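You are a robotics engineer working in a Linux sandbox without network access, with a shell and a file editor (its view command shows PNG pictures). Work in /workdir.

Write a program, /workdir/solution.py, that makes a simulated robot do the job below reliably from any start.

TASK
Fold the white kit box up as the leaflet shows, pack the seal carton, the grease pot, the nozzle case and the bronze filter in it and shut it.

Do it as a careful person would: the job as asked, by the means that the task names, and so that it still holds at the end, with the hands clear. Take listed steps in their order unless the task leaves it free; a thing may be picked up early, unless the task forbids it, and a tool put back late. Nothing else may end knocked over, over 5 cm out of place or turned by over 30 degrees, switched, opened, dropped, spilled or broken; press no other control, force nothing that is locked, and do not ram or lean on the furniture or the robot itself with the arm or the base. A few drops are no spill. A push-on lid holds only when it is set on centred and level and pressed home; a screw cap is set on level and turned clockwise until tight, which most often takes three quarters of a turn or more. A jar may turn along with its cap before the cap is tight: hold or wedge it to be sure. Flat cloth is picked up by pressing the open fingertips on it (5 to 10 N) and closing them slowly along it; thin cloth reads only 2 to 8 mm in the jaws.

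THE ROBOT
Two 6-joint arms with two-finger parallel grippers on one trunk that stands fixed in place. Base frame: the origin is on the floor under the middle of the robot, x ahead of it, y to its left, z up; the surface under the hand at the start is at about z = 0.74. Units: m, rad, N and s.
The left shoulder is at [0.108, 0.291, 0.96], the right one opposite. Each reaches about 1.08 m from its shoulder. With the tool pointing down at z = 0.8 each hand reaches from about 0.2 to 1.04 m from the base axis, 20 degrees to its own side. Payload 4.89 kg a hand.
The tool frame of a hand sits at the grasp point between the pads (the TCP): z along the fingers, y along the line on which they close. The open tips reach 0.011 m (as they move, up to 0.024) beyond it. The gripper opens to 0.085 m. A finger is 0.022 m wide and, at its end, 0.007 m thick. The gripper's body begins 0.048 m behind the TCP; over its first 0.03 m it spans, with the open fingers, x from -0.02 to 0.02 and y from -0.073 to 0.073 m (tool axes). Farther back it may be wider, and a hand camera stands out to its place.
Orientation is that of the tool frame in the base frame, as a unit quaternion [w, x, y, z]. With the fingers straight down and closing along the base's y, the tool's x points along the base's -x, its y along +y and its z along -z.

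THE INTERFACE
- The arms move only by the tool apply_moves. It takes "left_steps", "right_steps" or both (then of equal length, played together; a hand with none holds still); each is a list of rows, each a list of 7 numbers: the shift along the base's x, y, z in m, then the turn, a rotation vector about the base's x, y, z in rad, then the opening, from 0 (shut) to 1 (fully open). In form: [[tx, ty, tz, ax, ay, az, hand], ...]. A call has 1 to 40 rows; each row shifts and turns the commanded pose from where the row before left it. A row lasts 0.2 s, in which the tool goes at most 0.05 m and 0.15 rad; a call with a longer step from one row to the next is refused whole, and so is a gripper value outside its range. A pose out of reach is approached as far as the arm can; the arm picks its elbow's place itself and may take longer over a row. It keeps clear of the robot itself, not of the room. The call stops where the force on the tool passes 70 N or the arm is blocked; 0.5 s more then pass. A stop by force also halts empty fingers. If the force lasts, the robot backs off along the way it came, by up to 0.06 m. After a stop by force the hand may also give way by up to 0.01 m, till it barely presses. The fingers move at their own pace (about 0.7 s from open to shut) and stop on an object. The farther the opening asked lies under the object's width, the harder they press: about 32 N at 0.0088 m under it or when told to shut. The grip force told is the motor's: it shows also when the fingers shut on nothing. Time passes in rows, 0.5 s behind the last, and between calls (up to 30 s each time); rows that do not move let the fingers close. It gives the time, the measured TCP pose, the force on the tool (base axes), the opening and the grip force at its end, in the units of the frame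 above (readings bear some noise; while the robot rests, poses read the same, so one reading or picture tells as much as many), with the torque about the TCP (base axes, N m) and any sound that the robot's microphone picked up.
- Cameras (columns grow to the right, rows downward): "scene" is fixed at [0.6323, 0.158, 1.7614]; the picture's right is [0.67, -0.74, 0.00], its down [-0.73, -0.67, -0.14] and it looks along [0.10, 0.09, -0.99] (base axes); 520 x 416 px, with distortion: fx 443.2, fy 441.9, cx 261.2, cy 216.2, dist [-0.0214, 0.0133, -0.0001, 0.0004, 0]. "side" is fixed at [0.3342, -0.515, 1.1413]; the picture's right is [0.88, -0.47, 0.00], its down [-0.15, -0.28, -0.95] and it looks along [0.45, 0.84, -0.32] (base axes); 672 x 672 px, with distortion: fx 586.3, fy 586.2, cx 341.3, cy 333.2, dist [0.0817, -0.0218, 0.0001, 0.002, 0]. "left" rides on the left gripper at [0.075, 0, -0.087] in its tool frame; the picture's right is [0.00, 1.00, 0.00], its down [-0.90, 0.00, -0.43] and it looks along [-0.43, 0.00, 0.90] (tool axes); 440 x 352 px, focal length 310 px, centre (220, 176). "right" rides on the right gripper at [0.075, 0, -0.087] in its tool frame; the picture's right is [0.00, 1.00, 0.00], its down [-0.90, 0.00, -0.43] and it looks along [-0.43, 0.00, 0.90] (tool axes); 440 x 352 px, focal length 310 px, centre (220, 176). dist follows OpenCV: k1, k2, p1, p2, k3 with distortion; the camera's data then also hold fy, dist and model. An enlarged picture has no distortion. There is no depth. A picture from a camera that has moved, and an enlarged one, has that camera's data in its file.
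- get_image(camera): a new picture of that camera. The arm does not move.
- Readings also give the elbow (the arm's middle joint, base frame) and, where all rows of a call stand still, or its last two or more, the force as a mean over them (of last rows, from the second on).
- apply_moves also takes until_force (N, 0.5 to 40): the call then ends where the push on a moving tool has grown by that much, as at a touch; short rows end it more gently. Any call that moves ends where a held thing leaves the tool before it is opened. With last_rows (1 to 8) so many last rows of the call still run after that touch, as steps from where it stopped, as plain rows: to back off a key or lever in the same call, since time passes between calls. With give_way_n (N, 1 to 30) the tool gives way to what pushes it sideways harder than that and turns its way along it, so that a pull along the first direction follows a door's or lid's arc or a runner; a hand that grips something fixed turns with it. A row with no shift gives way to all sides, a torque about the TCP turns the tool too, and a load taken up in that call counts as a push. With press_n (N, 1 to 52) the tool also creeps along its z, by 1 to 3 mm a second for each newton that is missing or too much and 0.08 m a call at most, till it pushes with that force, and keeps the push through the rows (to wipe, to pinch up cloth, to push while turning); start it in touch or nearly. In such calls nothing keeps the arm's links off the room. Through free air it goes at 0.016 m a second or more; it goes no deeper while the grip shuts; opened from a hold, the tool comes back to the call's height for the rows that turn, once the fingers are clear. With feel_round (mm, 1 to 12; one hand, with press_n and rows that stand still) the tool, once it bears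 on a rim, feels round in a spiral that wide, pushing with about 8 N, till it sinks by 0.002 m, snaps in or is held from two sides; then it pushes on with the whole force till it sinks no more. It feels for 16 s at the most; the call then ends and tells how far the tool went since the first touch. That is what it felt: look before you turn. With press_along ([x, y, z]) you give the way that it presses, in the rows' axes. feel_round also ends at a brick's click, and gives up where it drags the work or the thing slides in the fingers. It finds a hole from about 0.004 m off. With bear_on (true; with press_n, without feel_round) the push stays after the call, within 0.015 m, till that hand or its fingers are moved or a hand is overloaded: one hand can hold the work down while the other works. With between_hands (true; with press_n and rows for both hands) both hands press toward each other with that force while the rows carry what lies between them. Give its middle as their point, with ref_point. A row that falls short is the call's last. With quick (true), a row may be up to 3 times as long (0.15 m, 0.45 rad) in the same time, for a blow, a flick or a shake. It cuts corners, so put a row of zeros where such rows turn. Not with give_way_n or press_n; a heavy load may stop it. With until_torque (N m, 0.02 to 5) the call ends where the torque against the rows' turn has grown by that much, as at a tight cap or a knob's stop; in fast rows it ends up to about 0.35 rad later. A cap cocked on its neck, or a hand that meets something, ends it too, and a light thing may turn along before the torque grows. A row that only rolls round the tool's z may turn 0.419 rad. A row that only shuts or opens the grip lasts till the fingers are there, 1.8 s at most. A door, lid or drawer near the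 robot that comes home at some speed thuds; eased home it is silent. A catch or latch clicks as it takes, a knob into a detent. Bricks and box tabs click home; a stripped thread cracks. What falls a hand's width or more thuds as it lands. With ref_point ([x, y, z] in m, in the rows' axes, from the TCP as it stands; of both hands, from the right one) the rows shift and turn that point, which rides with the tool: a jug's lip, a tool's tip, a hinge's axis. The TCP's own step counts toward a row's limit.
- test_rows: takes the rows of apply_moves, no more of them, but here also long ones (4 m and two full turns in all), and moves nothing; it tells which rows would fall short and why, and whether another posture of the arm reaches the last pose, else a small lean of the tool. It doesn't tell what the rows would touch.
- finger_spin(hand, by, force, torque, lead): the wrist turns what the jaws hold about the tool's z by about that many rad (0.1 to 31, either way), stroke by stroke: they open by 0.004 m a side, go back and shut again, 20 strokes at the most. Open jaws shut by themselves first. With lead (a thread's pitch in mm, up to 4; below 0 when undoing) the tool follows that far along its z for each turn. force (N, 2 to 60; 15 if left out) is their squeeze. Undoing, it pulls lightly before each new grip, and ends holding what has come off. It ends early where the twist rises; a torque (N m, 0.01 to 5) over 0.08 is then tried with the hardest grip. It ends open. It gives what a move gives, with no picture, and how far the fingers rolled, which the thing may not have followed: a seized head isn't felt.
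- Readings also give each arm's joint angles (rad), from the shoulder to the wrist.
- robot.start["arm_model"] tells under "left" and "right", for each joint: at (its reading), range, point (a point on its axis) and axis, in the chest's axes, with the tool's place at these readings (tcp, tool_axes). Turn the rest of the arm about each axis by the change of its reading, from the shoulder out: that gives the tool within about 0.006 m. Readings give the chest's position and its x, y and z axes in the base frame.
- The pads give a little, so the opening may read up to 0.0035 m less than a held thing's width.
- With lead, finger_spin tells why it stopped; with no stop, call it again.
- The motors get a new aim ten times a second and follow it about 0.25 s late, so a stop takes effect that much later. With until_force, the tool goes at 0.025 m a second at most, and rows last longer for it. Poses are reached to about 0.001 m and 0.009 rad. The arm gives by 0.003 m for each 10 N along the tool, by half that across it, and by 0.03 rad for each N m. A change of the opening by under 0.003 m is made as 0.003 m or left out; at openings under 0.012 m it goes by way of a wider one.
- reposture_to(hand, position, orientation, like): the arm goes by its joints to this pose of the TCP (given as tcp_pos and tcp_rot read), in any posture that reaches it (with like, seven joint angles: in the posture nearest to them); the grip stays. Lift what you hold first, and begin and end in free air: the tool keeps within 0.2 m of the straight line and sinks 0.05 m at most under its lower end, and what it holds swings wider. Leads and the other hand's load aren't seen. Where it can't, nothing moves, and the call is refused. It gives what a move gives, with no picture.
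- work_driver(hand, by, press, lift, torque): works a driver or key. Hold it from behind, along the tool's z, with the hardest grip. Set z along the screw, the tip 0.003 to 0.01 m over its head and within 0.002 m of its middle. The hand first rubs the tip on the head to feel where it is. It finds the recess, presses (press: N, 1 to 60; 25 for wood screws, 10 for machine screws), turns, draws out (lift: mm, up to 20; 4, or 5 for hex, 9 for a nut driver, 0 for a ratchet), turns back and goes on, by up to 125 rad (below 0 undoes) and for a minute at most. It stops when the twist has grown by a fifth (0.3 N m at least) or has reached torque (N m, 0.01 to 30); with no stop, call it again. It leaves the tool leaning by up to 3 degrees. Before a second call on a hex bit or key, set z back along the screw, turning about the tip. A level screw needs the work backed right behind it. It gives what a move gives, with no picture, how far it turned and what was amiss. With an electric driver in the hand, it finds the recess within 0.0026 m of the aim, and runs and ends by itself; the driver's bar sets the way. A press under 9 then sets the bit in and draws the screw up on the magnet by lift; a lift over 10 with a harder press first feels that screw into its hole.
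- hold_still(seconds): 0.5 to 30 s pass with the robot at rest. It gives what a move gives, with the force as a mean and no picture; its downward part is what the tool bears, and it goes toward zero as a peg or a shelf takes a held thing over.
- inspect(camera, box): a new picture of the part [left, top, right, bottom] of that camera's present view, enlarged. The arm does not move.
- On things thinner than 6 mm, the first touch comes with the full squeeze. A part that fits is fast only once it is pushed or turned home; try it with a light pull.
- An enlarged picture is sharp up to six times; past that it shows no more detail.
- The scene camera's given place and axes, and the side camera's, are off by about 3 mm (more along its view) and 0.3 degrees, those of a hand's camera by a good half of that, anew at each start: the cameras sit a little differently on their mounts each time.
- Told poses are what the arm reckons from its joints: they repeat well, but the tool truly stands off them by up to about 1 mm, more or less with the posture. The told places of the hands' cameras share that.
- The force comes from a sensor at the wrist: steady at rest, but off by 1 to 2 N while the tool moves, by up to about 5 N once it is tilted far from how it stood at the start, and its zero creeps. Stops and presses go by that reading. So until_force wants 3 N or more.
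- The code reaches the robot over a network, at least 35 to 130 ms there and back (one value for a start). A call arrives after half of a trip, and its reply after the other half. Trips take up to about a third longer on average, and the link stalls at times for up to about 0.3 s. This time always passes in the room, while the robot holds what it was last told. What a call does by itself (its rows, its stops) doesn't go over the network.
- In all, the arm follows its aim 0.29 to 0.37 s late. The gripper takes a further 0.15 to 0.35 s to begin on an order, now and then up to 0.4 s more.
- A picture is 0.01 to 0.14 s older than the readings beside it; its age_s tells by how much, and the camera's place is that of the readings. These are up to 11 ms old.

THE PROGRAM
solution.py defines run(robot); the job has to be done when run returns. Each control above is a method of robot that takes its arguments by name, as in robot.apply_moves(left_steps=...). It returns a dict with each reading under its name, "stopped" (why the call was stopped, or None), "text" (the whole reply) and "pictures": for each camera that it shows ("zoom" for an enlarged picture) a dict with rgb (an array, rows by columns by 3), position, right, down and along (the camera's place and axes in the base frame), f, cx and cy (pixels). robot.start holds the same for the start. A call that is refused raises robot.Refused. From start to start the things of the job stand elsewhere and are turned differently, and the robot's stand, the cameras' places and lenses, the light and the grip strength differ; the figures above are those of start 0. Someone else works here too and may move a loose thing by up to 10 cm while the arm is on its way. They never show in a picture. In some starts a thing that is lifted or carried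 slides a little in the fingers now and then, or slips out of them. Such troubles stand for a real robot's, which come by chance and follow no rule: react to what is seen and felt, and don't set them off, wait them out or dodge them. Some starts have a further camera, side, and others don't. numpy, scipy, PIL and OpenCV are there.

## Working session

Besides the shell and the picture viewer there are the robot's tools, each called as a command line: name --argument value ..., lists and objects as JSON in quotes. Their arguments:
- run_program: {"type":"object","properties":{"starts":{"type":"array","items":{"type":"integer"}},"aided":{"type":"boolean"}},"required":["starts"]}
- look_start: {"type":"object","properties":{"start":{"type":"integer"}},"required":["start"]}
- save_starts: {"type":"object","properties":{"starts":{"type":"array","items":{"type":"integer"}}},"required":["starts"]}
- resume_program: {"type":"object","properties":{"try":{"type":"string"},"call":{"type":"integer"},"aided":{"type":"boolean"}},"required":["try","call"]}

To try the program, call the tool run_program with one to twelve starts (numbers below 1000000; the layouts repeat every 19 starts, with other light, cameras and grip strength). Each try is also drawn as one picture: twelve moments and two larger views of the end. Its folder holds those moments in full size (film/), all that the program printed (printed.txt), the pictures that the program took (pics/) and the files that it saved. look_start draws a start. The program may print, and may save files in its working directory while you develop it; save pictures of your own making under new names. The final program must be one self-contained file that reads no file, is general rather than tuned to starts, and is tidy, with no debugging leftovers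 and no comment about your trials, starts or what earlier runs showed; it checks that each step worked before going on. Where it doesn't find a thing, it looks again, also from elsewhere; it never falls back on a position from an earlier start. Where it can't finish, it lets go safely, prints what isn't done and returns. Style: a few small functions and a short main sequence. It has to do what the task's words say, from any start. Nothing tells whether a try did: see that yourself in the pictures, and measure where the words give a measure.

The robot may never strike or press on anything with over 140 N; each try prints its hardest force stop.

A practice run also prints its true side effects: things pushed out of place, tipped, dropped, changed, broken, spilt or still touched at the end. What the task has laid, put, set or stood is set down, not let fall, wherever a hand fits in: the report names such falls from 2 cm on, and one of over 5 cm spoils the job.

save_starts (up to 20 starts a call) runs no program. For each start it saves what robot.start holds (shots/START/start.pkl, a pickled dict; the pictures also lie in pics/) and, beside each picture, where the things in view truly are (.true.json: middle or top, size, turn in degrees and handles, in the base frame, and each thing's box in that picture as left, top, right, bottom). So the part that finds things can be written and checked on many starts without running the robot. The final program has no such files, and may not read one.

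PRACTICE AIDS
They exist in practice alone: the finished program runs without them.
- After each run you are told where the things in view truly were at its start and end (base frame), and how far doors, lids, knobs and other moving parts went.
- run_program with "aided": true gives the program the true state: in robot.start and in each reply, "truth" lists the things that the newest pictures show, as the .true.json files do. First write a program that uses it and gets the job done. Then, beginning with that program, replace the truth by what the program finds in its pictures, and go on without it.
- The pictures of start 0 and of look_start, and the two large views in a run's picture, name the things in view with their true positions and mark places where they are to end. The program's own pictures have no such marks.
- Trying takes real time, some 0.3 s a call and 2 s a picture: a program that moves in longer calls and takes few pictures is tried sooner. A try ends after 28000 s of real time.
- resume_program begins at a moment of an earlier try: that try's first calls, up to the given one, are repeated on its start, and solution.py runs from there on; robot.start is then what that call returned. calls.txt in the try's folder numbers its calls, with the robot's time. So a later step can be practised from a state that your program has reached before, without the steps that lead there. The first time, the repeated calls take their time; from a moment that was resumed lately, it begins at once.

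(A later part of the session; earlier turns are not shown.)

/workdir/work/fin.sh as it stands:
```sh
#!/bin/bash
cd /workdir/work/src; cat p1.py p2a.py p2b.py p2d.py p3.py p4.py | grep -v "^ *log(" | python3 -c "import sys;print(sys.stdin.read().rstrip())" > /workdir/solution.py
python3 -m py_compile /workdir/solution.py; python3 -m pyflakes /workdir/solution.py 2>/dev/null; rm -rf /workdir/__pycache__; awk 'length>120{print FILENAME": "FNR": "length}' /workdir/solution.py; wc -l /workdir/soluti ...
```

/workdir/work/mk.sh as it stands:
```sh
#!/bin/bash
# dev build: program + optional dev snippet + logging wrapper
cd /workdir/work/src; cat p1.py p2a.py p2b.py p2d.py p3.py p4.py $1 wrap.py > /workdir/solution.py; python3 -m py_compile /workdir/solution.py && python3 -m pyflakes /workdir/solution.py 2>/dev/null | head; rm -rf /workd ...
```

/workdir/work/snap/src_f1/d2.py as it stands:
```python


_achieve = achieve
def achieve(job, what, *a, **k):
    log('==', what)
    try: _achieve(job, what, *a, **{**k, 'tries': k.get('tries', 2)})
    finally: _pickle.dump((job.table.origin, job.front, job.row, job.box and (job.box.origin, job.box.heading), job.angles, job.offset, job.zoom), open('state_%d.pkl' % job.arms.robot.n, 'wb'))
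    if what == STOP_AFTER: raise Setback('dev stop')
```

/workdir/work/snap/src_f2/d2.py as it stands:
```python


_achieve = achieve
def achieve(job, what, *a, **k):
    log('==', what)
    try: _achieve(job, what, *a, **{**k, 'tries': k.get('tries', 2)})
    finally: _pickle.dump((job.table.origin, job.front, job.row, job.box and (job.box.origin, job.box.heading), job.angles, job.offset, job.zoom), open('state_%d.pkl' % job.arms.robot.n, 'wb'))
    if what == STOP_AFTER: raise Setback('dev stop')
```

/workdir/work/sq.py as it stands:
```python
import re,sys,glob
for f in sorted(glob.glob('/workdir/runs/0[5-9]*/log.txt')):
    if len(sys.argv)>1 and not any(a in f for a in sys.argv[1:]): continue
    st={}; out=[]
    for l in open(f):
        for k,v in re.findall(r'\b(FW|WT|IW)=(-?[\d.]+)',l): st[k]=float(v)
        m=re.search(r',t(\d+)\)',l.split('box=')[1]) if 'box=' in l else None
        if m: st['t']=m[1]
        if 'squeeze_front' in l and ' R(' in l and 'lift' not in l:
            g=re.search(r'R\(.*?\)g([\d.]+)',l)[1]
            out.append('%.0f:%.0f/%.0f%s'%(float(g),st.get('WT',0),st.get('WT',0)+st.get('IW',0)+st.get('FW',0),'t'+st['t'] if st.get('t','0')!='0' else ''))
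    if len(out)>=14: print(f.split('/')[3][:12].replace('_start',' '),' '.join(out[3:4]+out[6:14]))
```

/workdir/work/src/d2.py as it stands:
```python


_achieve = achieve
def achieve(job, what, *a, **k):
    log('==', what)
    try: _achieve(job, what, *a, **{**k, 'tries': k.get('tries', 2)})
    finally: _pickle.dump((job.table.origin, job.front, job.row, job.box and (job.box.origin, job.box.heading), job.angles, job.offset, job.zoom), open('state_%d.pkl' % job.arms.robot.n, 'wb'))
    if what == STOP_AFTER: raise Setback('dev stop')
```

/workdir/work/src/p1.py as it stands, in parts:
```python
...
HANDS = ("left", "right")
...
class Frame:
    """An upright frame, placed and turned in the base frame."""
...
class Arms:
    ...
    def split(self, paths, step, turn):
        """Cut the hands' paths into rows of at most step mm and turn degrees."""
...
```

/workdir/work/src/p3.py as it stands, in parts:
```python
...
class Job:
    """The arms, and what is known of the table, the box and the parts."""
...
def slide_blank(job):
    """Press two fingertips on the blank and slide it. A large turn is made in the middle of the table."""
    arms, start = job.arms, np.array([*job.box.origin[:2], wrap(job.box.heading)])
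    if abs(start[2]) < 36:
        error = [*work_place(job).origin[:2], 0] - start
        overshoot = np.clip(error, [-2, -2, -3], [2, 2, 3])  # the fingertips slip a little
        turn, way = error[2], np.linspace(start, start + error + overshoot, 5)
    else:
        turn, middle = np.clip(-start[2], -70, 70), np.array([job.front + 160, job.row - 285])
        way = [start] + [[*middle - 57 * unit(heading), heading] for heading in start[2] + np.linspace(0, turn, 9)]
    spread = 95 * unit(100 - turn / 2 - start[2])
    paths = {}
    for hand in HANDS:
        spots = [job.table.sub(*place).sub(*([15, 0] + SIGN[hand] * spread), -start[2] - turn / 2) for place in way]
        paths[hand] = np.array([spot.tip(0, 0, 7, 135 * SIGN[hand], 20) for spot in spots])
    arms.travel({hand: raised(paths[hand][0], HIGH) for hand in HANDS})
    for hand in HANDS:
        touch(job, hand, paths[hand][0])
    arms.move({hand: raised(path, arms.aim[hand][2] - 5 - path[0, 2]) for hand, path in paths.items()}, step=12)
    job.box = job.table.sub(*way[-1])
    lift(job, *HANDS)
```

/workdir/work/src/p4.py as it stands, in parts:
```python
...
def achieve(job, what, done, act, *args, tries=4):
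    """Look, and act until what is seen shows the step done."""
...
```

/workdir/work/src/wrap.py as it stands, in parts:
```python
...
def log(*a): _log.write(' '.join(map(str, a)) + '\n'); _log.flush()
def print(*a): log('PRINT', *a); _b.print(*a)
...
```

```bash
cd /workdir/work; sed -i 's/spot.tip(0, 0, 7, 135 \* SIGN\[hand\], 20) for spot in spots/spot.tip(0, 0, 7, 135 * SIGN[hand], 20, gap=20) for spot in spots/' src/p3.py; grep -n "gap=20" src/p3.py; cat > src/d.py <<'E'
def dev(robot):
    job = Job(robot); a = job.arms
    for h in HANDS:
        if a.aim[h][6] < 3: a.aim[h][6] = 0
    job.box = box = Frame(720.3,149.5,739.6,32.9); job.table = Frame(0,0,739.6); job.front = 542; job.row = 460
    achieve(job, "slide the blank into place", blank_in_place, slide_blank, tries=6)
E
./mk.sh d.py
```

```text
266:        paths[hand] = np.array([spot.tip(0, 0, 7, 135 * SIGN[hand], 20, gap=20) for spot in spots])
```

resume_program --try "085_start1022" --call 73 --aided true

```text
start 1022: the program ran to its end; ended at 269 s after 38 calls; force stops 0; side effects: none; picture: runs/096_start1022/film.png
truly, at the start (base frame, m): white kit box middle [0.724, 0.149, 0.741], turned -57.0 degrees; seal carton middle [0.624, 0.361, 0.749], turned -20.0 degrees; white kit box inside top [0.725, 0.149, 0.743], turned -57.0 degrees; grease pot middle [0.753, 0.409, 0.75], turned -43.0 degrees; nozzle case middle [0.707, -0.032, 0.751], turned 66.0 degrees; bronze filter middle [0.82, -0.014, 0.751], turned -148.0 degrees; green primer bottle middle [0.603, -0.132, 0.777], turned 22.0 degrees; blue flush bottle middle [0.603, -0.074, 0.782], turned 22.0 degrees; yellow oil bottle middle [0.603, -0.19, 0.779], turned 22.0 degrees; purple threadlocker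 bottle middle [0.603, -0.248, 0.775], turned 22.0 degrees; red sealant bottle middle [0.603, -0.306, 0.775], turned 22.0 degrees; white kit box left front ear middle [0.588, 0.189, 0.741], turned to -0.0 degrees (shut 90.0, open 0.0); white kit box left side middle [0.665, 0.239, 0.741], turned to 0.0 degrees (shut 90.0, open 0.0); black caddy middle [0.785, -0.19, 0.753], turned 0.0 degrees; white kit box right front ear middle [0.705, 0.007, 0.741], turned to -0.0 degrees (shut 90.0, open 0.0); white kit box inner wall middle [0.606, 0.073, 0.741], turned to -0.0 degrees (shut 90.0, open 0.0)
truly, at the end (base frame, m): white kit box middle [0.632, 0.159, 0.742], turned -90.0 degrees; seal carton middle [0.673, 0.455, 0.749], turned 89.0 degrees; white kit box inside top [0.633, 0.159, 0.743], turned -90.0 degrees; grease pot middle [0.593, 0.459, 0.75], turned 2.0 degrees; nozzle case middle [0.834, 0.456, 0.749], turned 90.0 degrees; bronze filter middle [0.754, 0.463, 0.751], turned -102.0 degrees; yellow oil bottle middle [0.603, -0.19, 0.779], turned 22.0 degrees; purple threadlocker bottle middle [0.603, -0.248, 0.775], turned 22.0 degrees; green primer bottle middle [0.603, -0.132, 0.777], turned 22.0 degrees; red sealant bottle middle [0.603, -0.306, 0.775], turned 22.0 degrees; white kit box back wall middle [0.722, 0.159, 0.742], turned to 0.0 degrees (shut 90.0, open 0.0); white kit box right back ear middle [0.722, 0.051, 0.742], turned to 0.2 degrees (shut 90.0, open 0.0); white kit box right side middle [0.632, 0.051, 0.741], turned to 0.0 degrees (shut 90.0, open 0.0); blue flush bottle middle [0.603, -0.074, 0.782], turned 22.0 degrees; white kit box lid middle [0.808, 0.16, 0.742], turned to -0.0 degrees (shut 90.0, open 0.0); white kit box right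 lid wing middle [0.811, 0.062, 0.742], turned to 0.0 degrees (shut 90.0, open 0.0)
truly, parts that move: white kit box left front ear turns from 90 (shut) to 0 (open) degrees: -0 at the start, -0 to 0.5 on the way, 0.5 at the end; white kit box left side turns from 90 (shut) to 0 (open) degrees: 0 at the start, -0.1 to 0 on the way, -0 at the end; white kit box right front ear turns from 90 (shut) to 0 (open) degrees: -0 at the start, -0 to 0.1 on the way, 0.1 at the end; white kit box inner wall turns from 90 (shut) to 0 (open) degrees: -0 at the start, -0 to -0 on the way, -0 at the end; white kit box left back ear turns from 90 (shut) to 0 (open) degrees: 0 at the start, 0 to 0.9 on the way, 0.9 at the end; white kit box wall top turns from 90 (shut) to 0 (open) degrees: -0 at the start, -0 to -0 on the way, -0 at the end; white kit box front wall turns from 90 (shut) to 0 (open) degrees: -0 at the start, -0 to 0.1 on the way, 0 at the end; white kit box left lid wing turns from 90 (shut) to 0 (open) degrees: 0 at the start, 0 to 0 on the way, 0 at the end
```

```bash
cd /workdir; grep "fit\|PRINT\|s slide_blank" runs/096*/log.txt | sed 's/<achieve.*dev//' | cut -c1-150
```

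```text
   fit 0.97 e0 (720.5 149.3 32.90) {}
8 205s slide_blank L(17 101 5.9)F(3 -2 10)g19.5 R(-58 -73 6.5)F(4 -2 9)g20.1 | FW=0.1 LBE=1 IW=-0.0 box=(664,152,14,t0)
   fit 0.99 e0 (659.6 153.1 13.78) {}
17 225s slide_blank L(5 98 5.8)F(1 -4 12)g20.4 R(-10 -90 6.7)F(4 0 10)g20.1 | box=(643,157,5,t0)
   fit 1.00 e0 (639.6 158.4 5.47) {}
26 244s slide_blank L(1 96 5.8)F(1 -2 12)g20.4 R(10 -93 6.9)F(4 2 9)g20.1 | box=(635,159,2,t0)
   fit 1.00 e0 (631.4 160.6 1.66) {}
35 264s slide_blank L(-4 95 5.7)F(1 1 12)g19.5 R(21 -94 6.3)F(4 2 9)g20.1 | box=(632,159,0,t0)
   fit 1.00 e0 (627.9 159.4 0.50) {}
```

```bash
cd /workdir/work; python3 - <<'E'
p='/workdir/work/src/p3.py'; s=open(p).read()
s=s.replace('''overshoot = np.clip(error, [-2, -2, -3], [2, 2, 3])  # the fingertips slip a little''','''overshoot = np.clip(0.6 * error, [-10, -5, -5], [10, 5, 5])  # the fingertips slip''')
s=s.replace('"""Press two fingertips on the blank and slide it. A large turn is made in the middle of the table."""','"""Press both hands\' fingertips on the blank and slide it. A large turn is made in the middle of the table."""')
open(p,'w').write(s)
E
cd src; (sed 's/k.get(.tries., 2)/k.get("tries", 4)/' d2.py; echo 'STOP_AFTER = ""') > d.py; ../mk.sh d.py
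```

```text
(no output)
```

run_program --starts '[2013,2014,2015,2016,2017,2008,2010,2007]' --aided true

```text
start 2013: the program ran to its end; ended at 1056 s after 446 calls; force stops 0; side effects: none; picture: runs/097_start2013/film.png
truly, at the start (base frame, m): white kit box middle [0.665, 0.146, 0.741], turned -96.0 degrees; seal carton middle [0.789, 0.395, 0.749], turned 85.0 degrees; white kit box inside top [0.667, 0.145, 0.743], turned -96.0 degrees; grease pot middle [0.798, 0.299, 0.75], turned -1.0 degrees; nozzle case middle [0.572, -0.006, 0.749], turned -49.0 degrees; bronze filter middle [0.7, -0.01, 0.751], turned -74.0 degrees; blue flush bottle middle [0.553, -0.074, 0.782], turned 22.0 degrees; green primer bottle middle [0.553, -0.132, 0.777], turned 22.0 degrees; yellow oil bottle middle [0.553, -0.19, 0.779], turned 22.0 degrees; white kit box right front ear middle [0.561, 0.049, 0.741], turned to -0.0 degrees (shut 90.0, open 0.0); white kit box right side middle [0.653, 0.038, 0.741], turned to 0.0 degrees (shut 90.0, open 0.0); purple threadlocker bottle middle [0.553, -0.248, 0.775], turned 22.0 degrees; white kit box left front ear middle [0.585, 0.263, 0.741], turned to -0.0 degrees (shut 90.0, open 0.0); black caddy middle [0.735, -0.19, 0.753], turned 0.0 degrees; white kit box right back ear middle [0.742, 0.028, 0.741], turned to 0.0 degrees (shut 90.0, open 0.0); white kit box front wall middle [0.575, 0.156, 0.741], turned to -0.0 degrees (shut 90.0, open 0.0)
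truly, at the end (base frame, m): white kit box middle [0.586, 0.162, 0.741], turned -91.0 degrees; seal carton middle [0.568, 0.195, 0.752], turned 1.0 degrees; white kit box inside top [0.587, 0.162, 0.743], turned -91.0 degrees; grease pot middle [0.624, 0.195, 0.753], turned -1.0 degrees; nozzle case middle [0.571, 0.124, 0.752], turned 179.0 degrees; bronze filter middle [0.627, 0.123, 0.754], turned -76.0 degrees; yellow oil bottle middle [0.553, -0.19, 0.779], turned 22.0 degrees; purple threadlocker bottle middle [0.553, -0.248, 0.775], turned 22.0 degrees; green primer bottle middle [0.553, -0.132, 0.777], turned 22.0 degrees; red sealant bottle middle [0.553, -0.306, 0.775], turned 22.0 degrees; white kit box left front ear middle [0.521, 0.222, 0.763], turned to 89.5 degrees (shut 90.0, open 0.0); blue flush bottle middle [0.553, -0.074, 0.782], turned 22.0 degrees; white kit box left side middle [0.587, 0.249, 0.763], turned to 89.8 degrees (shut 90.0, open 0.0); white kit box left lid wing middle [0.591, 0.243, 0.769], turned to 93.8 degrees (shut 90.0, open 0.0); white kit box wall top middle [0.52, 0.163, 0.785], turned to 90.1 degrees (shut 90.0, open 0.0); white kit box lid flap middle [0.528, 0.163, 0.768], turned to 86.6 degrees (shut 90.0, open 0.0)
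truly, parts that move: white kit box right front ear turns from 90 (shut) to 0 (open) degrees: -0 at the start, -28.1 to 168.4 on the way, 89.5 at the end; white kit box right side turns from 90 (shut) to 0 (open) degrees: 0 at the start, 0 to 146.6 on the way, 89.2 at the end; white kit box left front ear turns from 90 (shut) to 0 (open) degrees: -0 at the start, -45.9 to 168.3 on the way, 89.5 at the end; white kit box right back ear turns from 90 (shut) to 0 (open) degrees: 0 at the start, -28 to 167.9 on the way, 89.3 at the end; white kit box front wall turns from 90 (shut) to 0 (open) degrees: -0 at the start, -0 to 89.9 on the way, 89.3 at the end; white kit box inner wall turns from 90 (shut) to 0 (open) degrees: 0 at the start, 0 to 108.9 on the way, 89 at the end; white kit box wall top turns from 90 (shut) to 0 (open) degrees: -0 at the start, -0 to 97.5 on the way, 90.1 at the end; white kit box left side turns from 90 (shut) to 0 (open) degrees: 0 at the start, 0 to 150.8 on the way, 89.8 at the end
The box is folded, packed and shut.

start 2014: the program ran to its end; ended at 1090 s after 447 calls; force stops 0; side effects: none; picture: runs/097_start2014/film.png
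truly, at the start (base frame, m): white kit box middle [0.767, 0.197, 0.741], turned -105.0 degrees; seal carton middle [0.62, 0.364, 0.749], turned 58.0 degrees; white kit box inside top [0.769, 0.197, 0.743], turned -105.0 degrees; grease pot middle [0.652, 0.436, 0.75], turned 3.0 degrees; nozzle case middle [0.678, 0.017, 0.749], turned -26.0 degrees; bronze filter middle [0.843, 0.004, 0.751], turned 7.0 degrees; blue flush bottle middle [0.603, -0.074, 0.782], turned 22.0 degrees; green primer bottle middle [0.603, -0.132, 0.777], turned 22.0 degrees; yellow oil bottle middle [0.603, -0.19, 0.779], turned 22.0 degrees; purple threadlocker bottle middle [0.603, -0.248, 0.775], turned 22.0 degrees; white kit box right front ear middle [0.649, 0.118, 0.741], turned to -0.0 degrees (shut 90.0, open 0.0); black caddy middle [0.785, -0.19, 0.753], turned 0.0 degrees; white kit box right side middle [0.739, 0.093, 0.741], turned to 0.0 degrees (shut 90.0, open 0.0); red sealant bottle middle [0.603, -0.306, 0.775], turned 22.0 degrees; white kit box right back ear middle [0.826, 0.07, 0.741], turned to 0.0 degrees (shut 90.0, open 0.0); white kit box left front ear middle [0.706, 0.326, 0.741], turned to -0.0 degrees (shut 90.0, open 0.0)
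truly, at the end (base frame, m): white kit box middle [0.643, 0.166, 0.741], turned -91.0 degrees; seal carton middle [0.622, 0.2, 0.752], turned 0.0 degrees; white kit box inside top [0.644, 0.166, 0.743], turned -91.0 degrees; grease pot middle [0.679, 0.199, 0.753], turned -43.0 degrees; nozzle case middle [0.629, 0.127, 0.752], turned -1.0 degrees; bronze filter middle [0.682, 0.127, 0.754], turned 22.0 degrees; yellow oil bottle middle [0.603, -0.19, 0.779], turned 22.0 degrees; purple threadlocker bottle middle [0.603, -0.248, 0.775], turned 22.0 degrees; red sealant bottle middle [0.603, -0.306, 0.775], turned 22.0 degrees; green primer bottle middle [0.603, -0.132, 0.777], turned 22.0 degrees; white kit box left front ear middle [0.578, 0.226, 0.763], turned to 89.5 degrees (shut 90.0, open 0.0); blue flush bottle middle [0.603, -0.074, 0.782], turned 22.0 degrees; white kit box wall top middle [0.577, 0.167, 0.785], turned to 86.3 degrees (shut 90.0, open 0.0); white kit box left side middle [0.644, 0.253, 0.763], turned to 89.8 degrees (shut 90.0, open 0.0); white kit box left lid wing middle [0.648, 0.247, 0.769], turned to 93.3 degrees (shut 90.0, open 0.0); white kit box front wall middle [0.573, 0.167, 0.763], turned to 89.3 degrees (shut 90.0, open 0.0)
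truly, parts that move: white kit box right front ear turns from 90 (shut) to 0 (open) degrees: -0 at the start, -26.2 to 169.3 on the way, 89.5 at the end; white kit box right side turns from 90 (shut) to 0 (open) degrees: 0 at the start, 0 to 145.4 on the way, 89 at the end; white kit box right back ear turns from 90 (shut) to 0 (open) degrees: 0 at the start, -26.1 to 168.3 on the way, 89.3 at the end; white kit box left front ear turns from 90 (shut) to 0 (open) degrees: -0 at the start, -49.1 to 168.8 on the way, 89.5 at the end; white kit box inner wall turns from 90 (shut) to 0 (open) degrees: 0 at the start, 0 to 108.7 on the way, 92.7 at the end; white kit box wall top turns from 90 (shut) to 0 (open) degrees: -0 at the start, -0 to 97.2 on the way, 86.3 at the end; white kit box front wall turns from 90 (shut) to 0 (open) degrees: -0 at the start, -0 to 90 on the way, 89.3 at the end; white kit box left side turns from 90 (shut) to 0 (open) degrees: 0 at the start, 0 to 151.7 on the way, 89.8 at the end
Trouble (pack the parts): the nozzle case is not where it was.
The box is folded, packed and shut.

start 2015: the program ran to its end; ended at 1029 s after 435 calls; force stops 0; side effects: none; picture: runs/097_start2015/film.png
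truly, at the start (base frame, m): white kit box middle [0.673, 0.153, 0.741], turned -117.0 degrees; seal carton middle [0.888, 0.272, 0.749], turned 16.0 degrees; white kit box inside top [0.674, 0.153, 0.743], turned -117.0 degrees; grease pot middle [0.634, 0.423, 0.75], turned 2.0 degrees; nozzle case middle [0.572, -0.04, 0.749], turned -50.0 degrees; bronze filter middle [0.679, -0.049, 0.751], turned -1.0 degrees; blue flush bottle middle [0.553, -0.124, 0.782], turned 22.0 degrees; green primer bottle middle [0.553, -0.182, 0.777], turned 22.0 degrees; yellow oil bottle middle [0.553, -0.24, 0.779], turned 22.0 degrees; purple threadlocker bottle middle [0.553, -0.298, 0.775], turned 22.0 degrees; white kit box right side middle [0.624, 0.057, 0.741], turned to 0.0 degrees (shut 90.0, open 0.0); white kit box right back ear middle [0.705, 0.017, 0.741], turned to 0.0 degrees (shut 90.0, open 0.0); black caddy middle [0.735, -0.24, 0.753], turned 0.0 degrees; white kit box right front ear middle [0.541, 0.098, 0.741], turned to -0.0 degrees (shut 90.0, open 0.0); red sealant bottle middle [0.553, -0.356, 0.775], turned 22.0 degrees; white kit box right lid wing middle [0.789, -0.015, 0.741], turned to 0.0 degrees (shut 90.0, open 0.0)
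truly, at the end (base frame, m): white kit box middle [0.581, 0.164, 0.741], turned -89.0 degrees; seal carton middle [0.559, 0.2, 0.752], turned 1.0 degrees; white kit box inside top [0.583, 0.164, 0.743], turned -89.0 degrees; grease pot middle [0.618, 0.2, 0.753], turned -42.0 degrees; nozzle case middle [0.566, 0.128, 0.752], turned -178.0 degrees; bronze filter middle [0.624, 0.127, 0.754], turned 1.0 degrees; yellow oil bottle middle [0.553, -0.24, 0.779], turned 22.0 degrees; green primer bottle middle [0.553, -0.182, 0.777], turned 22.0 degrees; purple threadlocker bottle middle [0.553, -0.298, 0.775], turned 22.0 degrees; blue flush bottle middle [0.553, -0.124, 0.782], turned 22.0 degrees; white kit box left front ear middle [0.515, 0.223, 0.763], turned to 89.5 degrees (shut 90.0, open 0.0); red sealant bottle middle [0.553, -0.356, 0.775], turned 22.0 degrees; white kit box left side middle [0.58, 0.251, 0.763], turned to 89.1 degrees (shut 90.0, open 0.0); white kit box left lid wing middle [0.585, 0.245, 0.768], turned to 93.2 degrees (shut 90.0, open 0.0); white kit box wall top middle [0.515, 0.163, 0.785], turned to 89.3 degrees (shut 90.0, open 0.0); white kit box front wall middle [0.512, 0.163, 0.763], turned to 89.3 degrees (shut 90.0, open 0.0)
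truly, parts that move: white kit box right side turns from 90 (shut) to 0 (open) degrees: 0 at the start, 0 to 150.5 on the way, 89.3 at the end; white kit box right back ear turns from 90 (shut) to 0 (open) degrees: 0 at the start, -44.5 to 168.3 on the way, 89.3 at the end; white kit box right front ear turns from 90 (shut) to 0 (open) degrees: -0 at the start, -44.5 to 167.9 on the way, 89.5 at the end; white kit box right lid wing turns from 90 (shut) to 0 (open) degrees: 0 at the start, 0 to 172 on the way, 95.5 at the end; white kit box inner wall turns from 90 (shut) to 0 (open) degrees: 0 at the start, 0 to 108.4 on the way, 89.8 at the end; white kit box wall top turns from 90 (shut) to 0 (open) degrees: -0 at the start, -0.2 to 94.1 on the way, 89.3 at the end; white kit box left front ear turns from 90 (shut) to 0 (open) degrees: -0 at the start, -39 to 170.8 on the way, 89.5 at the end; white kit box front wall turns from 90 (shut) to 0 (open) degrees: -0 at the start, -0.1 to 89.9 on the way, 89.3 at the end
The box is folded, packed and shut.

start 2016: the program ran to its end; ended at 1067 s after 446 calls; force stops 0; side effects: none; picture: runs/097_start2016/film.png
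truly, at the start (base frame, m): white kit box middle [0.66, 0.184, 0.741], turned -87.0 degrees; seal carton middle [0.603, 0.348, 0.749], turned 41.0 degrees; white kit box inside top [0.662, 0.184, 0.743], turned -87.0 degrees; grease pot middle [0.544, 0.423, 0.75], turned 160.0 degrees; nozzle case middle [0.755, -0.027, 0.749], turned -154.0 degrees; bronze filter middle [0.603, -0.001, 0.751], turned 156.0 degrees; blue flush bottle middle [0.503, -0.074, 0.782], turned 22.0 degrees; green primer bottle middle [0.503, -0.132, 0.777], turned 22.0 degrees; white kit box right front ear middle [0.573, 0.071, 0.741], turned to -0.0 degrees (shut 90.0, open 0.0); yellow oil bottle middle [0.503, -0.19, 0.779], turned 22.0 degrees; white kit box right side middle [0.666, 0.076, 0.741], turned to 0.0 degrees (shut 90.0, open 0.0); white kit box left front ear middle [0.561, 0.287, 0.741], turned to -0.0 degrees (shut 90.0, open 0.0); black caddy middle [0.685, -0.19, 0.753], turned 0.0 degrees; white kit box left side middle [0.654, 0.292, 0.741], turned to 0.0 degrees (shut 90.0, open 0.0); purple threadlocker bottle middle [0.503, -0.248, 0.775], turned 22.0 degrees; white kit box wall top middle [0.545, 0.177, 0.741], turned to -0.0 degrees (shut 90.0, open 0.0)
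truly, at the end (base frame, m): white kit box middle [0.534, 0.166, 0.741], turned -91.0 degrees; seal carton middle [0.511, 0.203, 0.752], turned -1.0 degrees; white kit box inside top [0.535, 0.166, 0.743], turned -91.0 degrees; grease pot middle [0.57, 0.201, 0.753], turned 159.0 degrees; nozzle case middle [0.517, 0.129, 0.752], turned -180.0 degrees; bronze filter middle [0.574, 0.129, 0.754], turned 156.0 degrees; yellow oil bottle middle [0.503, -0.19, 0.779], turned 22.0 degrees; purple threadlocker bottle middle [0.503, -0.248, 0.775], turned 22.0 degrees; green primer bottle middle [0.503, -0.132, 0.777], turned 22.0 degrees; red sealant bottle middle [0.503, -0.306, 0.775], turned 22.0 degrees; white kit box left lid wing middle [0.539, 0.247, 0.769], turned to 93.1 degrees (shut 90.0, open 0.0); white kit box left front ear middle [0.468, 0.226, 0.763], turned to 89.5 degrees (shut 90.0, open 0.0); white kit box left side middle [0.535, 0.252, 0.763], turned to 89.6 degrees (shut 90.0, open 0.0); blue flush bottle middle [0.503, -0.074, 0.782], turned 22.0 degrees; white kit box wall top middle [0.468, 0.166, 0.785], turned to 90.5 degrees (shut 90.0, open 0.0); white kit box lid flap middle [0.476, 0.166, 0.768], turned to 86.7 degrees (shut 90.0, open 0.0)
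truly, parts that move: white kit box right front ear turns from 90 (shut) to 0 (open) degrees: -0 at the start, -43.7 to 166.9 on the way, 89.5 at the end; white kit box right side turns from 90 (shut) to 0 (open) degrees: 0 at the start, 0 to 150.3 on the way, 89.7 at the end; white kit box left front ear turns from 90 (shut) to 0 (open) degrees: -0 at the start, -40.8 to 170.4 on the way, 89.5 at the end; white kit box left side turns from 90 (shut) to 0 (open) degrees: 0 at the start, 0 to 149.5 on the way, 89.6 at the end; white kit box wall top turns from 90 (shut) to 0 (open) degrees: -0 at the start, -0 to 97 on the way, 90.5 at the end; white kit box inner wall turns from 90 (shut) to 0 (open) degrees: 0 at the start, 0 to 108.7 on the way, 88.6 at the end; white kit box front wall turns from 90 (shut) to 0 (open) degrees: -0 at the start, -0 to 90 on the way, 89.3 at the end; white kit box left back ear turns from 90 (shut) to 0 (open) degrees: 0 at the start, -40.8 to 169.9 on the way, 89.3 at the end
The box is folded, packed and shut.

start 2017: the program ran to its end; ended at 1052 s after 441 calls; force stops 0; side effects: none; picture: runs/097_start2017/film.png
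truly, at the start (base frame, m): white kit box middle [0.56, 0.115, 0.741], turned -75.0 degrees; seal carton middle [0.511, 0.365, 0.749], turned 91.0 degrees; white kit box inside top [0.561, 0.116, 0.743], turned -75.0 degrees; grease pot middle [0.409, 0.296, 0.75], turned -128.0 degrees; nozzle case middle [0.596, -0.065, 0.749], turned -88.0 degrees; bronze filter middle [0.529, -0.059, 0.751], turned 28.0 degrees; white kit box left front ear middle [0.443, 0.196, 0.741], turned to -0.0 degrees (shut 90.0, open 0.0); blue flush bottle middle [0.403, -0.124, 0.782], turned 22.0 degrees; white kit box left side middle [0.532, 0.22, 0.741], turned to 0.0 degrees (shut 90.0, open 0.0); green primer bottle middle [0.403, -0.182, 0.777], turned 22.0 degrees; white kit box right front ear middle [0.497, -0.013, 0.741], turned to -0.0 degrees (shut 90.0, open 0.0); black caddy middle [0.585, -0.24, 0.753], turned 0.0 degrees; white kit box right side middle [0.587, 0.011, 0.741], turned to 0.0 degrees (shut 90.0, open 0.0); yellow oil bottle middle [0.403, -0.24, 0.779], turned 22.0 degrees; white kit box left back ear middle [0.62, 0.242, 0.741], turned to 0.0 degrees (shut 90.0, open 0.0); white kit box right back ear middle [0.674, 0.033, 0.741], turned to 0.0 degrees (shut 90.0, open 0.0)
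truly, at the end (base frame, m): white kit box middle [0.494, 0.165, 0.741], turned -90.0 degrees; seal carton middle [0.48, 0.198, 0.752], turned 0.0 degrees; white kit box inside top [0.496, 0.165, 0.743], turned -90.0 degrees; grease pot middle [0.532, 0.2, 0.753], turned -128.0 degrees; nozzle case middle [0.483, 0.129, 0.752], turned 180.0 degrees; bronze filter middle [0.538, 0.127, 0.754], turned 43.0 degrees; yellow oil bottle middle [0.403, -0.24, 0.779], turned 22.0 degrees; green primer bottle middle [0.403, -0.182, 0.777], turned 22.0 degrees; purple threadlocker bottle middle [0.403, -0.298, 0.775], turned 22.0 degrees; blue flush bottle middle [0.403, -0.124, 0.782], turned 22.0 degrees; white kit box left lid wing middle [0.499, 0.246, 0.768], turned to 93.4 degrees (shut 90.0, open 0.0); white kit box left side middle [0.495, 0.252, 0.763], turned to 89.7 degrees (shut 90.0, open 0.0); black caddy middle [0.585, -0.24, 0.753], turned 0.0 degrees; red sealant bottle middle [0.403, -0.356, 0.775], turned 22.0 degrees; white kit box left front ear middle [0.429, 0.225, 0.763], turned to 89.5 degrees (shut 90.0, open 0.0); white kit box wall top middle [0.428, 0.165, 0.784], turned to 91.2 degrees (shut 90.0, open 0.0)
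truly, parts that move: white kit box left front ear turns from 90 (shut) to 0 (open) degrees: -0 at the start, -53 to 167.8 on the way, 89.5 at the end; white kit box left side turns from 90 (shut) to 0 (open) degrees: 0 at the start, -0.1 to 152.8 on the way, 89.7 at the end; white kit box right front ear turns from 90 (shut) to 0 (open) degrees: -0 at the start, -33.8 to 167.9 on the way, 89.5 at the end; white kit box right side turns from 90 (shut) to 0 (open) degrees: 0 at the start, 0 to 147.9 on the way, 89.3 at the end; white kit box left back ear turns from 90 (shut) to 0 (open) degrees: 0 at the start, -53 to 167.8 on the way, 89.3 at the end; white kit box right back ear turns from 90 (shut) to 0 (open) degrees: 0 at the start, -33.7 to 169.2 on the way, 89.3 at the end; white kit box front wall turns from 90 (shut) to 0 (open) degrees: -0 at the start, -0 to 89.9 on the way, 89.3 at the end; white kit box wall top turns from 90 (shut) to 0 (open) degrees: -0 at the start, -0 to 96.5 on the way, 91.2 at the end
Trouble (set the parts aside): the fingers met something over the seal carton.
The box is folded, packed and shut.

start 2008: the program ran to its end; ended at 1193 s after 484 calls; force stops 0; side effects: none; picture: runs/097_start2008/film.png
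truly, at the start (base frame, m): white kit box middle [0.837, 0.146, 0.742], turned 71.0 degrees; seal carton middle [0.692, 0.394, 0.749], turned 32.0 degrees; white kit box inside top [0.835, 0.147, 0.743], turned 71.0 degrees; grease pot middle [0.901, 0.353, 0.75], turned 134.0 degrees; nozzle case middle [0.683, -0.038, 0.749], turned 120.0 degrees; bronze filter middle [0.792, -0.012, 0.751], turned 145.0 degrees; blue flush bottle middle [0.603, -0.124, 0.782], turned 22.0 degrees; green primer bottle middle [0.603, -0.182, 0.777], turned 22.0 degrees; yellow oil bottle middle [0.603, -0.24, 0.779], turned 22.0 degrees; purple threadlocker bottle middle [0.603, -0.298, 0.775], turned 22.0 degrees; red sealant bottle middle [0.603, -0.356, 0.775], turned 22.0 degrees; black caddy middle [0.785, -0.24, 0.753], turned 0.0 degrees; white kit box lid flap middle [0.594, 0.23, 0.741], turned to 0.0 degrees (shut 90.0, open 0.0); white kit box left lid wing middle [0.636, 0.112, 0.741], turned to 0.0 degrees (shut 90.0, open 0.0); white kit box left back ear middle [0.717, 0.074, 0.742], turned to 0.0 degrees (shut 90.0, open 0.0); white kit box lid middle [0.67, 0.204, 0.741], turned to 0.0 degrees (shut 90.0, open 0.0)
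truly, at the end (base frame, m): white kit box middle [0.637, 0.156, 0.741], turned -87.0 degrees; seal carton middle [0.616, 0.194, 0.752], turned 3.0 degrees; white kit box inside top [0.638, 0.156, 0.743], turned -87.0 degrees; grease pot middle [0.672, 0.196, 0.753], turned 153.0 degrees; nozzle case middle [0.626, 0.122, 0.752], turned 3.0 degrees; bronze filter middle [0.679, 0.123, 0.754], turned 148.0 degrees; yellow oil bottle middle [0.603, -0.24, 0.779], turned 22.0 degrees; green primer bottle middle [0.603, -0.182, 0.777], turned 22.0 degrees; purple threadlocker bottle middle [0.603, -0.298, 0.775], turned 22.0 degrees; blue flush bottle middle [0.603, -0.124, 0.782], turned 22.0 degrees; white kit box left front ear middle [0.568, 0.213, 0.763], turned to 89.5 degrees (shut 90.0, open 0.0); red sealant bottle middle [0.603, -0.356, 0.775], turned 22.0 degrees; white kit box left side middle [0.633, 0.243, 0.763], turned to 89.6 degrees (shut 90.0, open 0.0); white kit box left lid wing middle [0.638, 0.238, 0.769], turned to 91.9 degrees (shut 90.0, open 0.0); white kit box wall top middle [0.571, 0.153, 0.785], turned to 89.4 degrees (shut 90.0, open 0.0); white kit box front wall middle [0.568, 0.153, 0.763], turned to 89.3 degrees (shut 90.0, open 0.0)
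truly, parts that move: white kit box lid flap turns from 90 (shut) to 0 (open) degrees: 0 at the start, 0 to 111.8 on the way, 86.6 at the end; white kit box left lid wing turns from 90 (shut) to 0 (open) degrees: 0 at the start, 0 to 172 on the way, 91.9 at the end; white kit box left back ear turns from 90 (shut) to 0 (open) degrees: 0 at the start, -40.7 to 171 on the way, 89.3 at the end; white kit box lid turns from 90 (shut) to 0 (open) degrees: 0 at the start, -10.8 to 92.7 on the way, 92.7 at the end; white kit box right lid wing turns from 90 (shut) to 0 (open) degrees: 0 at the start, 0 to 172 on the way, 95.9 at the end; white kit box right back ear turns from 90 (shut) to 0 (open) degrees: 0 at the start, -38 to 165.7 on the way, 89.3 at the end; white kit box back wall turns from 90 (shut) to 0 (open) degrees: -0 at the start, -0.2 to 90.6 on the way, 87 at the end; white kit box right side turns from 90 (shut) to 0 (open) degrees: -0 at the start, -0 to 148.9 on the way, 89.6 at the end
The box is folded, packed and shut.

start 2010: the program ran to its end; ended at 1107 s after 468 calls; force stops 0; side effects: none; picture: runs/097_start2010/film.png
truly, at the start (base frame, m): white kit box middle [0.724, 0.149, 0.741], turned -57.0 degrees; seal carton middle [0.624, 0.361, 0.749], turned -20.0 degrees; white kit box inside top [0.725, 0.149, 0.743], turned -57.0 degrees; grease pot middle [0.753, 0.409, 0.75], turned -43.0 degrees; nozzle case middle [0.707, -0.032, 0.751], turned 66.0 degrees; bronze filter middle [0.82, -0.014, 0.751], turned -148.0 degrees; yellow oil bottle middle [0.603, -0.19, 0.779], turned 22.0 degrees; green primer bottle middle [0.603, -0.132, 0.777], turned 22.0 degrees; purple threadlocker bottle middle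 [0.603, -0.248, 0.775], turned 22.0 degrees; black caddy middle [0.785, -0.19, 0.753], turned 0.0 degrees; blue flush bottle middle [0.603, -0.074, 0.782], turned 22.0 degrees; red sealant bottle middle [0.603, -0.306, 0.775], turned 22.0 degrees; white kit box left side middle [0.665, 0.239, 0.741], turned to 0.0 degrees (shut 90.0, open 0.0); white kit box left back ear middle [0.741, 0.288, 0.741], turned to 0.0 degrees (shut 90.0, open 0.0); white kit box left front ear middle [0.588, 0.189, 0.741], turned to -0.0 degrees (shut 90.0, open 0.0); white kit box right front ear middle [0.705, 0.007, 0.741], turned to -0.0 degrees (shut 90.0, open 0.0)
truly, at the end (base frame, m): white kit box middle [0.639, 0.166, 0.741], turned -88.0 degrees; seal carton middle [0.618, 0.201, 0.752], turned 3.0 degrees; white kit box inside top [0.641, 0.166, 0.743], turned -88.0 degrees; grease pot middle [0.673, 0.203, 0.753], turned -41.0 degrees; nozzle case middle [0.625, 0.129, 0.752], turned 3.0 degrees; bronze filter middle [0.681, 0.131, 0.754], turned -146.0 degrees; yellow oil bottle middle [0.603, -0.19, 0.779], turned 22.0 degrees; purple threadlocker bottle middle [0.603, -0.248, 0.775], turned 22.0 degrees; green primer bottle middle [0.603, -0.132, 0.777], turned 22.0 degrees; red sealant bottle middle [0.603, -0.306, 0.775], turned 22.0 degrees; white kit box left front ear middle [0.571, 0.223, 0.763], turned to 89.5 degrees (shut 90.0, open 0.0); blue flush bottle middle [0.603, -0.074, 0.782], turned 22.0 degrees; white kit box wall top middle [0.573, 0.164, 0.785], turned to 87.5 degrees (shut 90.0, open 0.0); white kit box left side middle [0.636, 0.253, 0.763], turned to 89.8 degrees (shut 90.0, open 0.0); white kit box left lid wing middle [0.641, 0.247,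 0.768], turned to 93.0 degrees (shut 90.0, open 0.0); white kit box front wall middle [0.57, 0.164, 0.763], turned to 89.3 degrees (shut 90.0, open 0.0)
truly, parts that move: white kit box left side turns from 90 (shut) to 0 (open) degrees: 0 at the start, 0 to 151.1 on the way, 89.8 at the end; white kit box left back ear turns from 90 (shut) to 0 (open) degrees: 0 at the start, -46.8 to 168.7 on the way, 89.3 at the end; white kit box left front ear turns from 90 (shut) to 0 (open) degrees: -0 at the start, -46.9 to 169.1 on the way, 89.5 at the end; white kit box right front ear turns from 90 (shut) to 0 (open) degrees: -0 at the start, -27.9 to 169.9 on the way, 89.5 at the end; white kit box front wall turns from 90 (shut) to 0 (open) degrees: -0 at the start, -0.1 to 89.9 on the way, 89.3 at the end; white kit box wall top turns from 90 (shut) to 0 (open) degrees: -0 at the start, -0.8 to 97.6 on the way, 87.5 at the end; white kit box inner wall turns from 90 (shut) to 0 (open) degrees: -0 at the start, -0.3 to 108.9 on the way, 91.5 at the end; white kit box left lid wing turns from 90 (shut) to 0 (open) degrees: 0 at the start, 0 to 172 on the way, 93 at the end
Trouble (fold the right side up): the flap slipped off the fingers.
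The box is folded, packed and shut.

start 2007: the program ran to its end; ended at 1056 s after 448 calls; force stops 0; side effects: none; picture: runs/097_start2007/film.png
truly, at the start (base frame, m): white kit box middle [0.605, 0.115, 0.742], turned -83.0 degrees; seal carton middle [0.507, 0.319, 0.749], turned -40.0 degrees; white kit box inside top [0.607, 0.115, 0.743], turned -83.0 degrees; grease pot middle [0.563, 0.433, 0.75], turned 145.0 degrees; nozzle case middle [0.623, -0.034, 0.749], turned 20.0 degrees; bronze filter middle [0.437, 0.051, 0.753], turned -130.0 degrees; blue flush bottle middle [0.453, -0.074, 0.782], turned 22.0 degrees; green primer bottle middle [0.453, -0.132, 0.777], turned 22.0 degrees; yellow oil bottle middle [0.453, -0.19, 0.779], turned 22.0 degrees; black caddy middle [0.635, -0.19, 0.753], turned 0.0 degrees; white kit box right front ear middle [0.526, -0.003, 0.742], turned to -0.0 degrees (shut 90.0, open 0.0); purple threadlocker bottle middle [0.453, -0.248, 0.775], turned 22.0 degrees; white kit box right side middle [0.618, 0.008, 0.742], turned to 0.0 degrees (shut 90.0, open 0.0); red sealant bottle middle [0.453, -0.306, 0.775], turned 22.0 degrees; white kit box right back ear middle [0.708, 0.019, 0.741], turned to 0.0 degrees (shut 90.0, open 0.0); white kit box front wall middle [0.515, 0.104, 0.742], turned to -0.0 degrees (shut 90.0, open 0.0)
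truly, at the end (base frame, m): white kit box middle [0.496, 0.162, 0.741], turned -91.0 degrees; seal carton middle [0.483, 0.196, 0.752], turned 0.0 degrees; white kit box inside top [0.497, 0.162, 0.743], turned -91.0 degrees; grease pot middle [0.534, 0.197, 0.753], turned 100.0 degrees; nozzle case middle [0.484, 0.125, 0.752], turned 179.0 degrees; bronze filter middle [0.54, 0.124, 0.754], turned -85.0 degrees; yellow oil bottle middle [0.453, -0.19, 0.779], turned 22.0 degrees; purple threadlocker bottle middle [0.453, -0.248, 0.775], turned 22.0 degrees; green primer bottle middle [0.453, -0.132, 0.777], turned 22.0 degrees; red sealant bottle middle [0.453, -0.306, 0.775], turned 22.0 degrees; white kit box left lid wing middle [0.501, 0.243, 0.769], turned to 93.2 degrees (shut 90.0, open 0.0); white kit box left side middle [0.497, 0.249, 0.763], turned to 89.8 degrees (shut 90.0, open 0.0); blue flush bottle middle [0.453, -0.074, 0.782], turned 22.0 degrees; white kit box left front ear middle [0.431, 0.222, 0.763], turned to 89.5 degrees (shut 90.0, open 0.0); black caddy middle [0.635, -0.19, 0.753], turned 0.0 degrees; white kit box wall top middle [0.43, 0.163, 0.785], turned to 88.7 degrees (shut 90.0, open 0.0)
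truly, parts that move: white kit box right front ear turns from 90 (shut) to 0 (open) degrees: -0 at the start, -28 to 170.1 on the way, 89.5 at the end; white kit box right side turns from 90 (shut) to 0 (open) degrees: 0 at the start, 0 to 146.6 on the way, 89 at the end; white kit box right back ear turns from 90 (shut) to 0 (open) degrees: 0 at the start, -27.9 to 170 on the way, 89.3 at the end; white kit box front wall turns from 90 (shut) to 0 (open) degrees: -0 at the start, -0.1 to 90 on the way, 89.3 at the end; white kit box left front ear turns from 90 (shut) to 0 (open) degrees: -0 at the start, -48.5 to 168.9 on the way, 89.5 at the end; white kit box left side turns from 90 (shut) to 0 (open) degrees: -0 at the start, -0.1 to 151.5 on the way, 89.8 at the end; white kit box wall top turns from 90 (shut) to 0 (open) degrees: -0 at the start, -0.7 to 97.4 on the way, 88.7 at the end; white kit box inner wall turns from 90 (shut) to 0 (open) degrees: -0 at the start, -0.2 to 108.9 on the way, 90.3 at the end
Trouble (set the parts aside): stopped in row 37 (left hand): the held thing left the tool; the commanded pose is now the measured one.
The box is folded, packed and shut.
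```

```bash
cd /workdir; sed -i "s/0\[5-9\]\*/[01]*/; s/out\[6:14\]/out[6:]/; s/len(out)>=14/len(out)>=12/" work/sq.py; python3 work/sq.py 097_; cat > work/fs.py <<'E'
import re,sys,glob
for f in sorted(glob.glob('/workdir/runs/%s*/log.txt'%sys.argv[1])):
    st={}; t=open(f).read()
    for k,v in re.findall(r'\b(FW|WT|IW|BW|LID|TK|LW|RW|LS|RS)=(-?[\d.]+)',t): st[k]=v
    mx=max(np for np in [max(abs(float(x)) for x in m) for m in re.findall(r'F\((-?\d+) (-?\d+) (-?\d+)\)',t)])
    print(f.split('/')[3], 'drags',len(re.findall(r's slide_blank',t)),'clicks',t.count('click'),'Fmax',mx,' '.join('%s=%s'%x for x in sorted(st.items())))
E
python3 work/fs.py 097; W=170 work/lg 097_start2010 "== fold the right side" 32
```

```text
097 200 38:55/172 32:89/218 32:89/218 29:94/231 26:97/241 26:97/244 22:91/249 18:79/256 9:71/270 9:72/270
097 200 38:56/171 34:85/216 29:89/232 26:97/244 26:97/246 22:88/251 18:78/257 9:72/270 9:72/270
097 201 38:56/171 33:86/218 30:94/234 26:98/244 26:97/246 24:96/247 18:80/255 9:71/270 9:71/270
097 201 38:56/171 34:85/217 30:94/232 25:97/243 26:97/246 24:96/247 20:85/253 9:71/270 9:71/270
097 201 38:54/173 34:84/217 29:90/232 25:96/243 25:97/246 22:91/249 19:82/254 9:72/270 9:72/270
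097 201 38:54/173 33:74/219 30:83/233 25:90/247 26:92/248 22:91/249 19:82/254 9:72/270 9:72/270
097 201 39:55/171 33:79/216 29:87/233 26:96/245 26:97/246 23:94/248 20:83/254 9:72/270 9:72/270
097 201 38:55/171 34:72/217 29:82/237 26:93/248 26:93/248 23:93/248 20:83/254t1 9:71/270 9:71/270
097_start2007 drags 2 clicks 2 Fmax 31.0 BW=87 FW=89.3 IW=90.3 LID=93 LS=90 LW=93 RS=89 RW=95 TK=87 WT=88.7
097_start2008 drags 6 clicks 2 Fmax 32.0 BW=87 FW=89.3 IW=89.6 LID=93 LS=90 LW=92 RS=90 RW=96 TK=87 WT=89.4
097_start2010 drags 2 clicks 2 Fmax 31.0 BW=87 FW=89.3 IW=91.5 LID=93 LS=90 LW=93 RS=89 RW=95 TK=86 WT=87.5
097_start2013 drags 2 clicks 2 Fmax 31.0 BW=87 FW=89.3 IW=89.0 LID=93 LS=90 LW=94 RS=89 RW=95 TK=87 WT=90.1
097_start2014 drags 2 clicks 2 Fmax 31.0 BW=87 FW=89.3 IW=92.7 LID=92 LS=90 LW=93 RS=89 RW=95 TK=87 WT=86.3
097_start2015 drags 2 clicks 2 Fmax 31.0 BW=87 FW=89.3 IW=89.8 LID=93 LS=89 LW=93 RS=89 RW=96 TK=86 WT=89.3
097_start2016 drags 2 clicks 2 Fmax 30.0 BW=87 FW=89.3 IW=88.6 LID=93 LS=90 LW=93 RS=90 RW=95 TK=87 WT=90.5
097_start2017 drags 2 clicks 2 Fmax 31.0 BW=87 FW=89.3 IW=87.8 LID=93 LS=90 LW=93 RS=89 RW=95 TK=86 WT=91.2
== fold the right side up
   fit 0.98 e0 (630.6 160.6 0.90) {'right side': 1}
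101 262s hold_down<take_hold<fold_side L(2 42 5.2)F(-5 -2 31)g44.5 | 
102 264s push<peel<fold_side R(-1 -146 20.3)F(-0 -0 0)g0.0 | 
103 267s lower<peel<fold_side R(-0 -146 -0.5)F(-0 0 1)g0.0 |  STOP:touch
104 268s push<peel<fold_side R(0 -136 -0.3)F(-0 -2 2)g0.0 | 
105 269s push<peel<fold_side R(1 -135 -0.3)F(-2 -10 2)g0.0 | 
106 270s push<peel<fold_side R(1 -134 -0.3)F(-1 -16 3)g0.0 | box=(631,163,1,t0)
107 271s push<peel<fold_side R(1 -134 -0.4)F(-0 -15 3)g0.0 | 
108 272s push<peel<fold_side R(1 -133 -0.2)F(-1 -17 3)g0.0 | 
109 273s push<peel<fold_side R(1 -134 -0.2)F(-0 -17 1)g0.0 | box=(631,164,1,t0)
110 274s push<peel<fold_side R(1 -134 1.0)F(0 -16 -1)g0.0 | RS=2
111 275s push<peel<fold_side R(1 -134 3.4)F(0 -16 -1)g0.0 | RS=5
112 276s push<peel<fold_side R(-0 -126 8.9)F(-1 0 0)g0.0 | RS=0
PRINT Trouble (fold the right side up): the flap slipped off the fingers.
114 280s lower<let_go L(2 42 6.0)F(-2 1 2)g40.9 |  STOP:touch
115 282s grip<let_go L(3 43 9.7)F(-1 -0 -0)g61.2 | FW=0.1 box=(630,164,1,t0)
   fit 0.98 e0 (630.6 162.5 1.21) {'right side': 0}
122 304s hold_down<take_hold<fold_side L(1 42 5.1)F(-4 -0 29)g43.9 | 
123 305s push<peel<fold_side R(0 -147 20.3)F(-1 -0 -0)g0.0 | 
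124 308s lower<peel<fold_side R(0 -146 -0.1)F(-1 -0 0)g0.0 |  STOP:touch
125 309s push<peel<fold_side R(2 -135 -0.3)F(-0 -3 1)g0.0 | 
126 310s push<peel<fold_side R(2 -134 -0.5)F(-1 -13 3)g0.0 | 
127 311s push<peel<fold_side R(2 -134 -0.2)F(-1 -16 3)g0.0 | 
128 312s push<peel<fold_side R(2 -134 -0.2)F(-2 -15 1)g0.0 | 
129 313s push<peel<fold_side R(2 -133 1.2)F(2 -14 -0)g0.0 | RS=2
130 314s push<peel<fold_side R(2 -133 3.3)F(0 -16 -0)g0.0 | RS=5
131 315s push<peel<fold_side R(2 -133 7.8)F(1 -16 -1)g0.0 | RS=11 box=(630,165,1,t0)
132 316s push<peel<fold_side R(2 -132 12.8)F(1 -15 0)g0.0 | RS=18
133 318s push<peel<fold_side R(2 -128 20.7)F(-1 -15 3)g0.0 | RS=30
134 319s push<peel<fold_side R(2 -124 26.8)F(-0 -13 5)g0.0 | RS=40
135 320s push<peel<fold_side R(2 -117 33.0)F(-2 -11 8)g0.0 | RS=52
```

```bash
cd /workdir/work; ./fin.sh; cp ../solution.py snap/final_3.py; rm -rf snap/src_f3; cp -r src snap/src_f3
```

```text
1037 /workdir/solution.py
```

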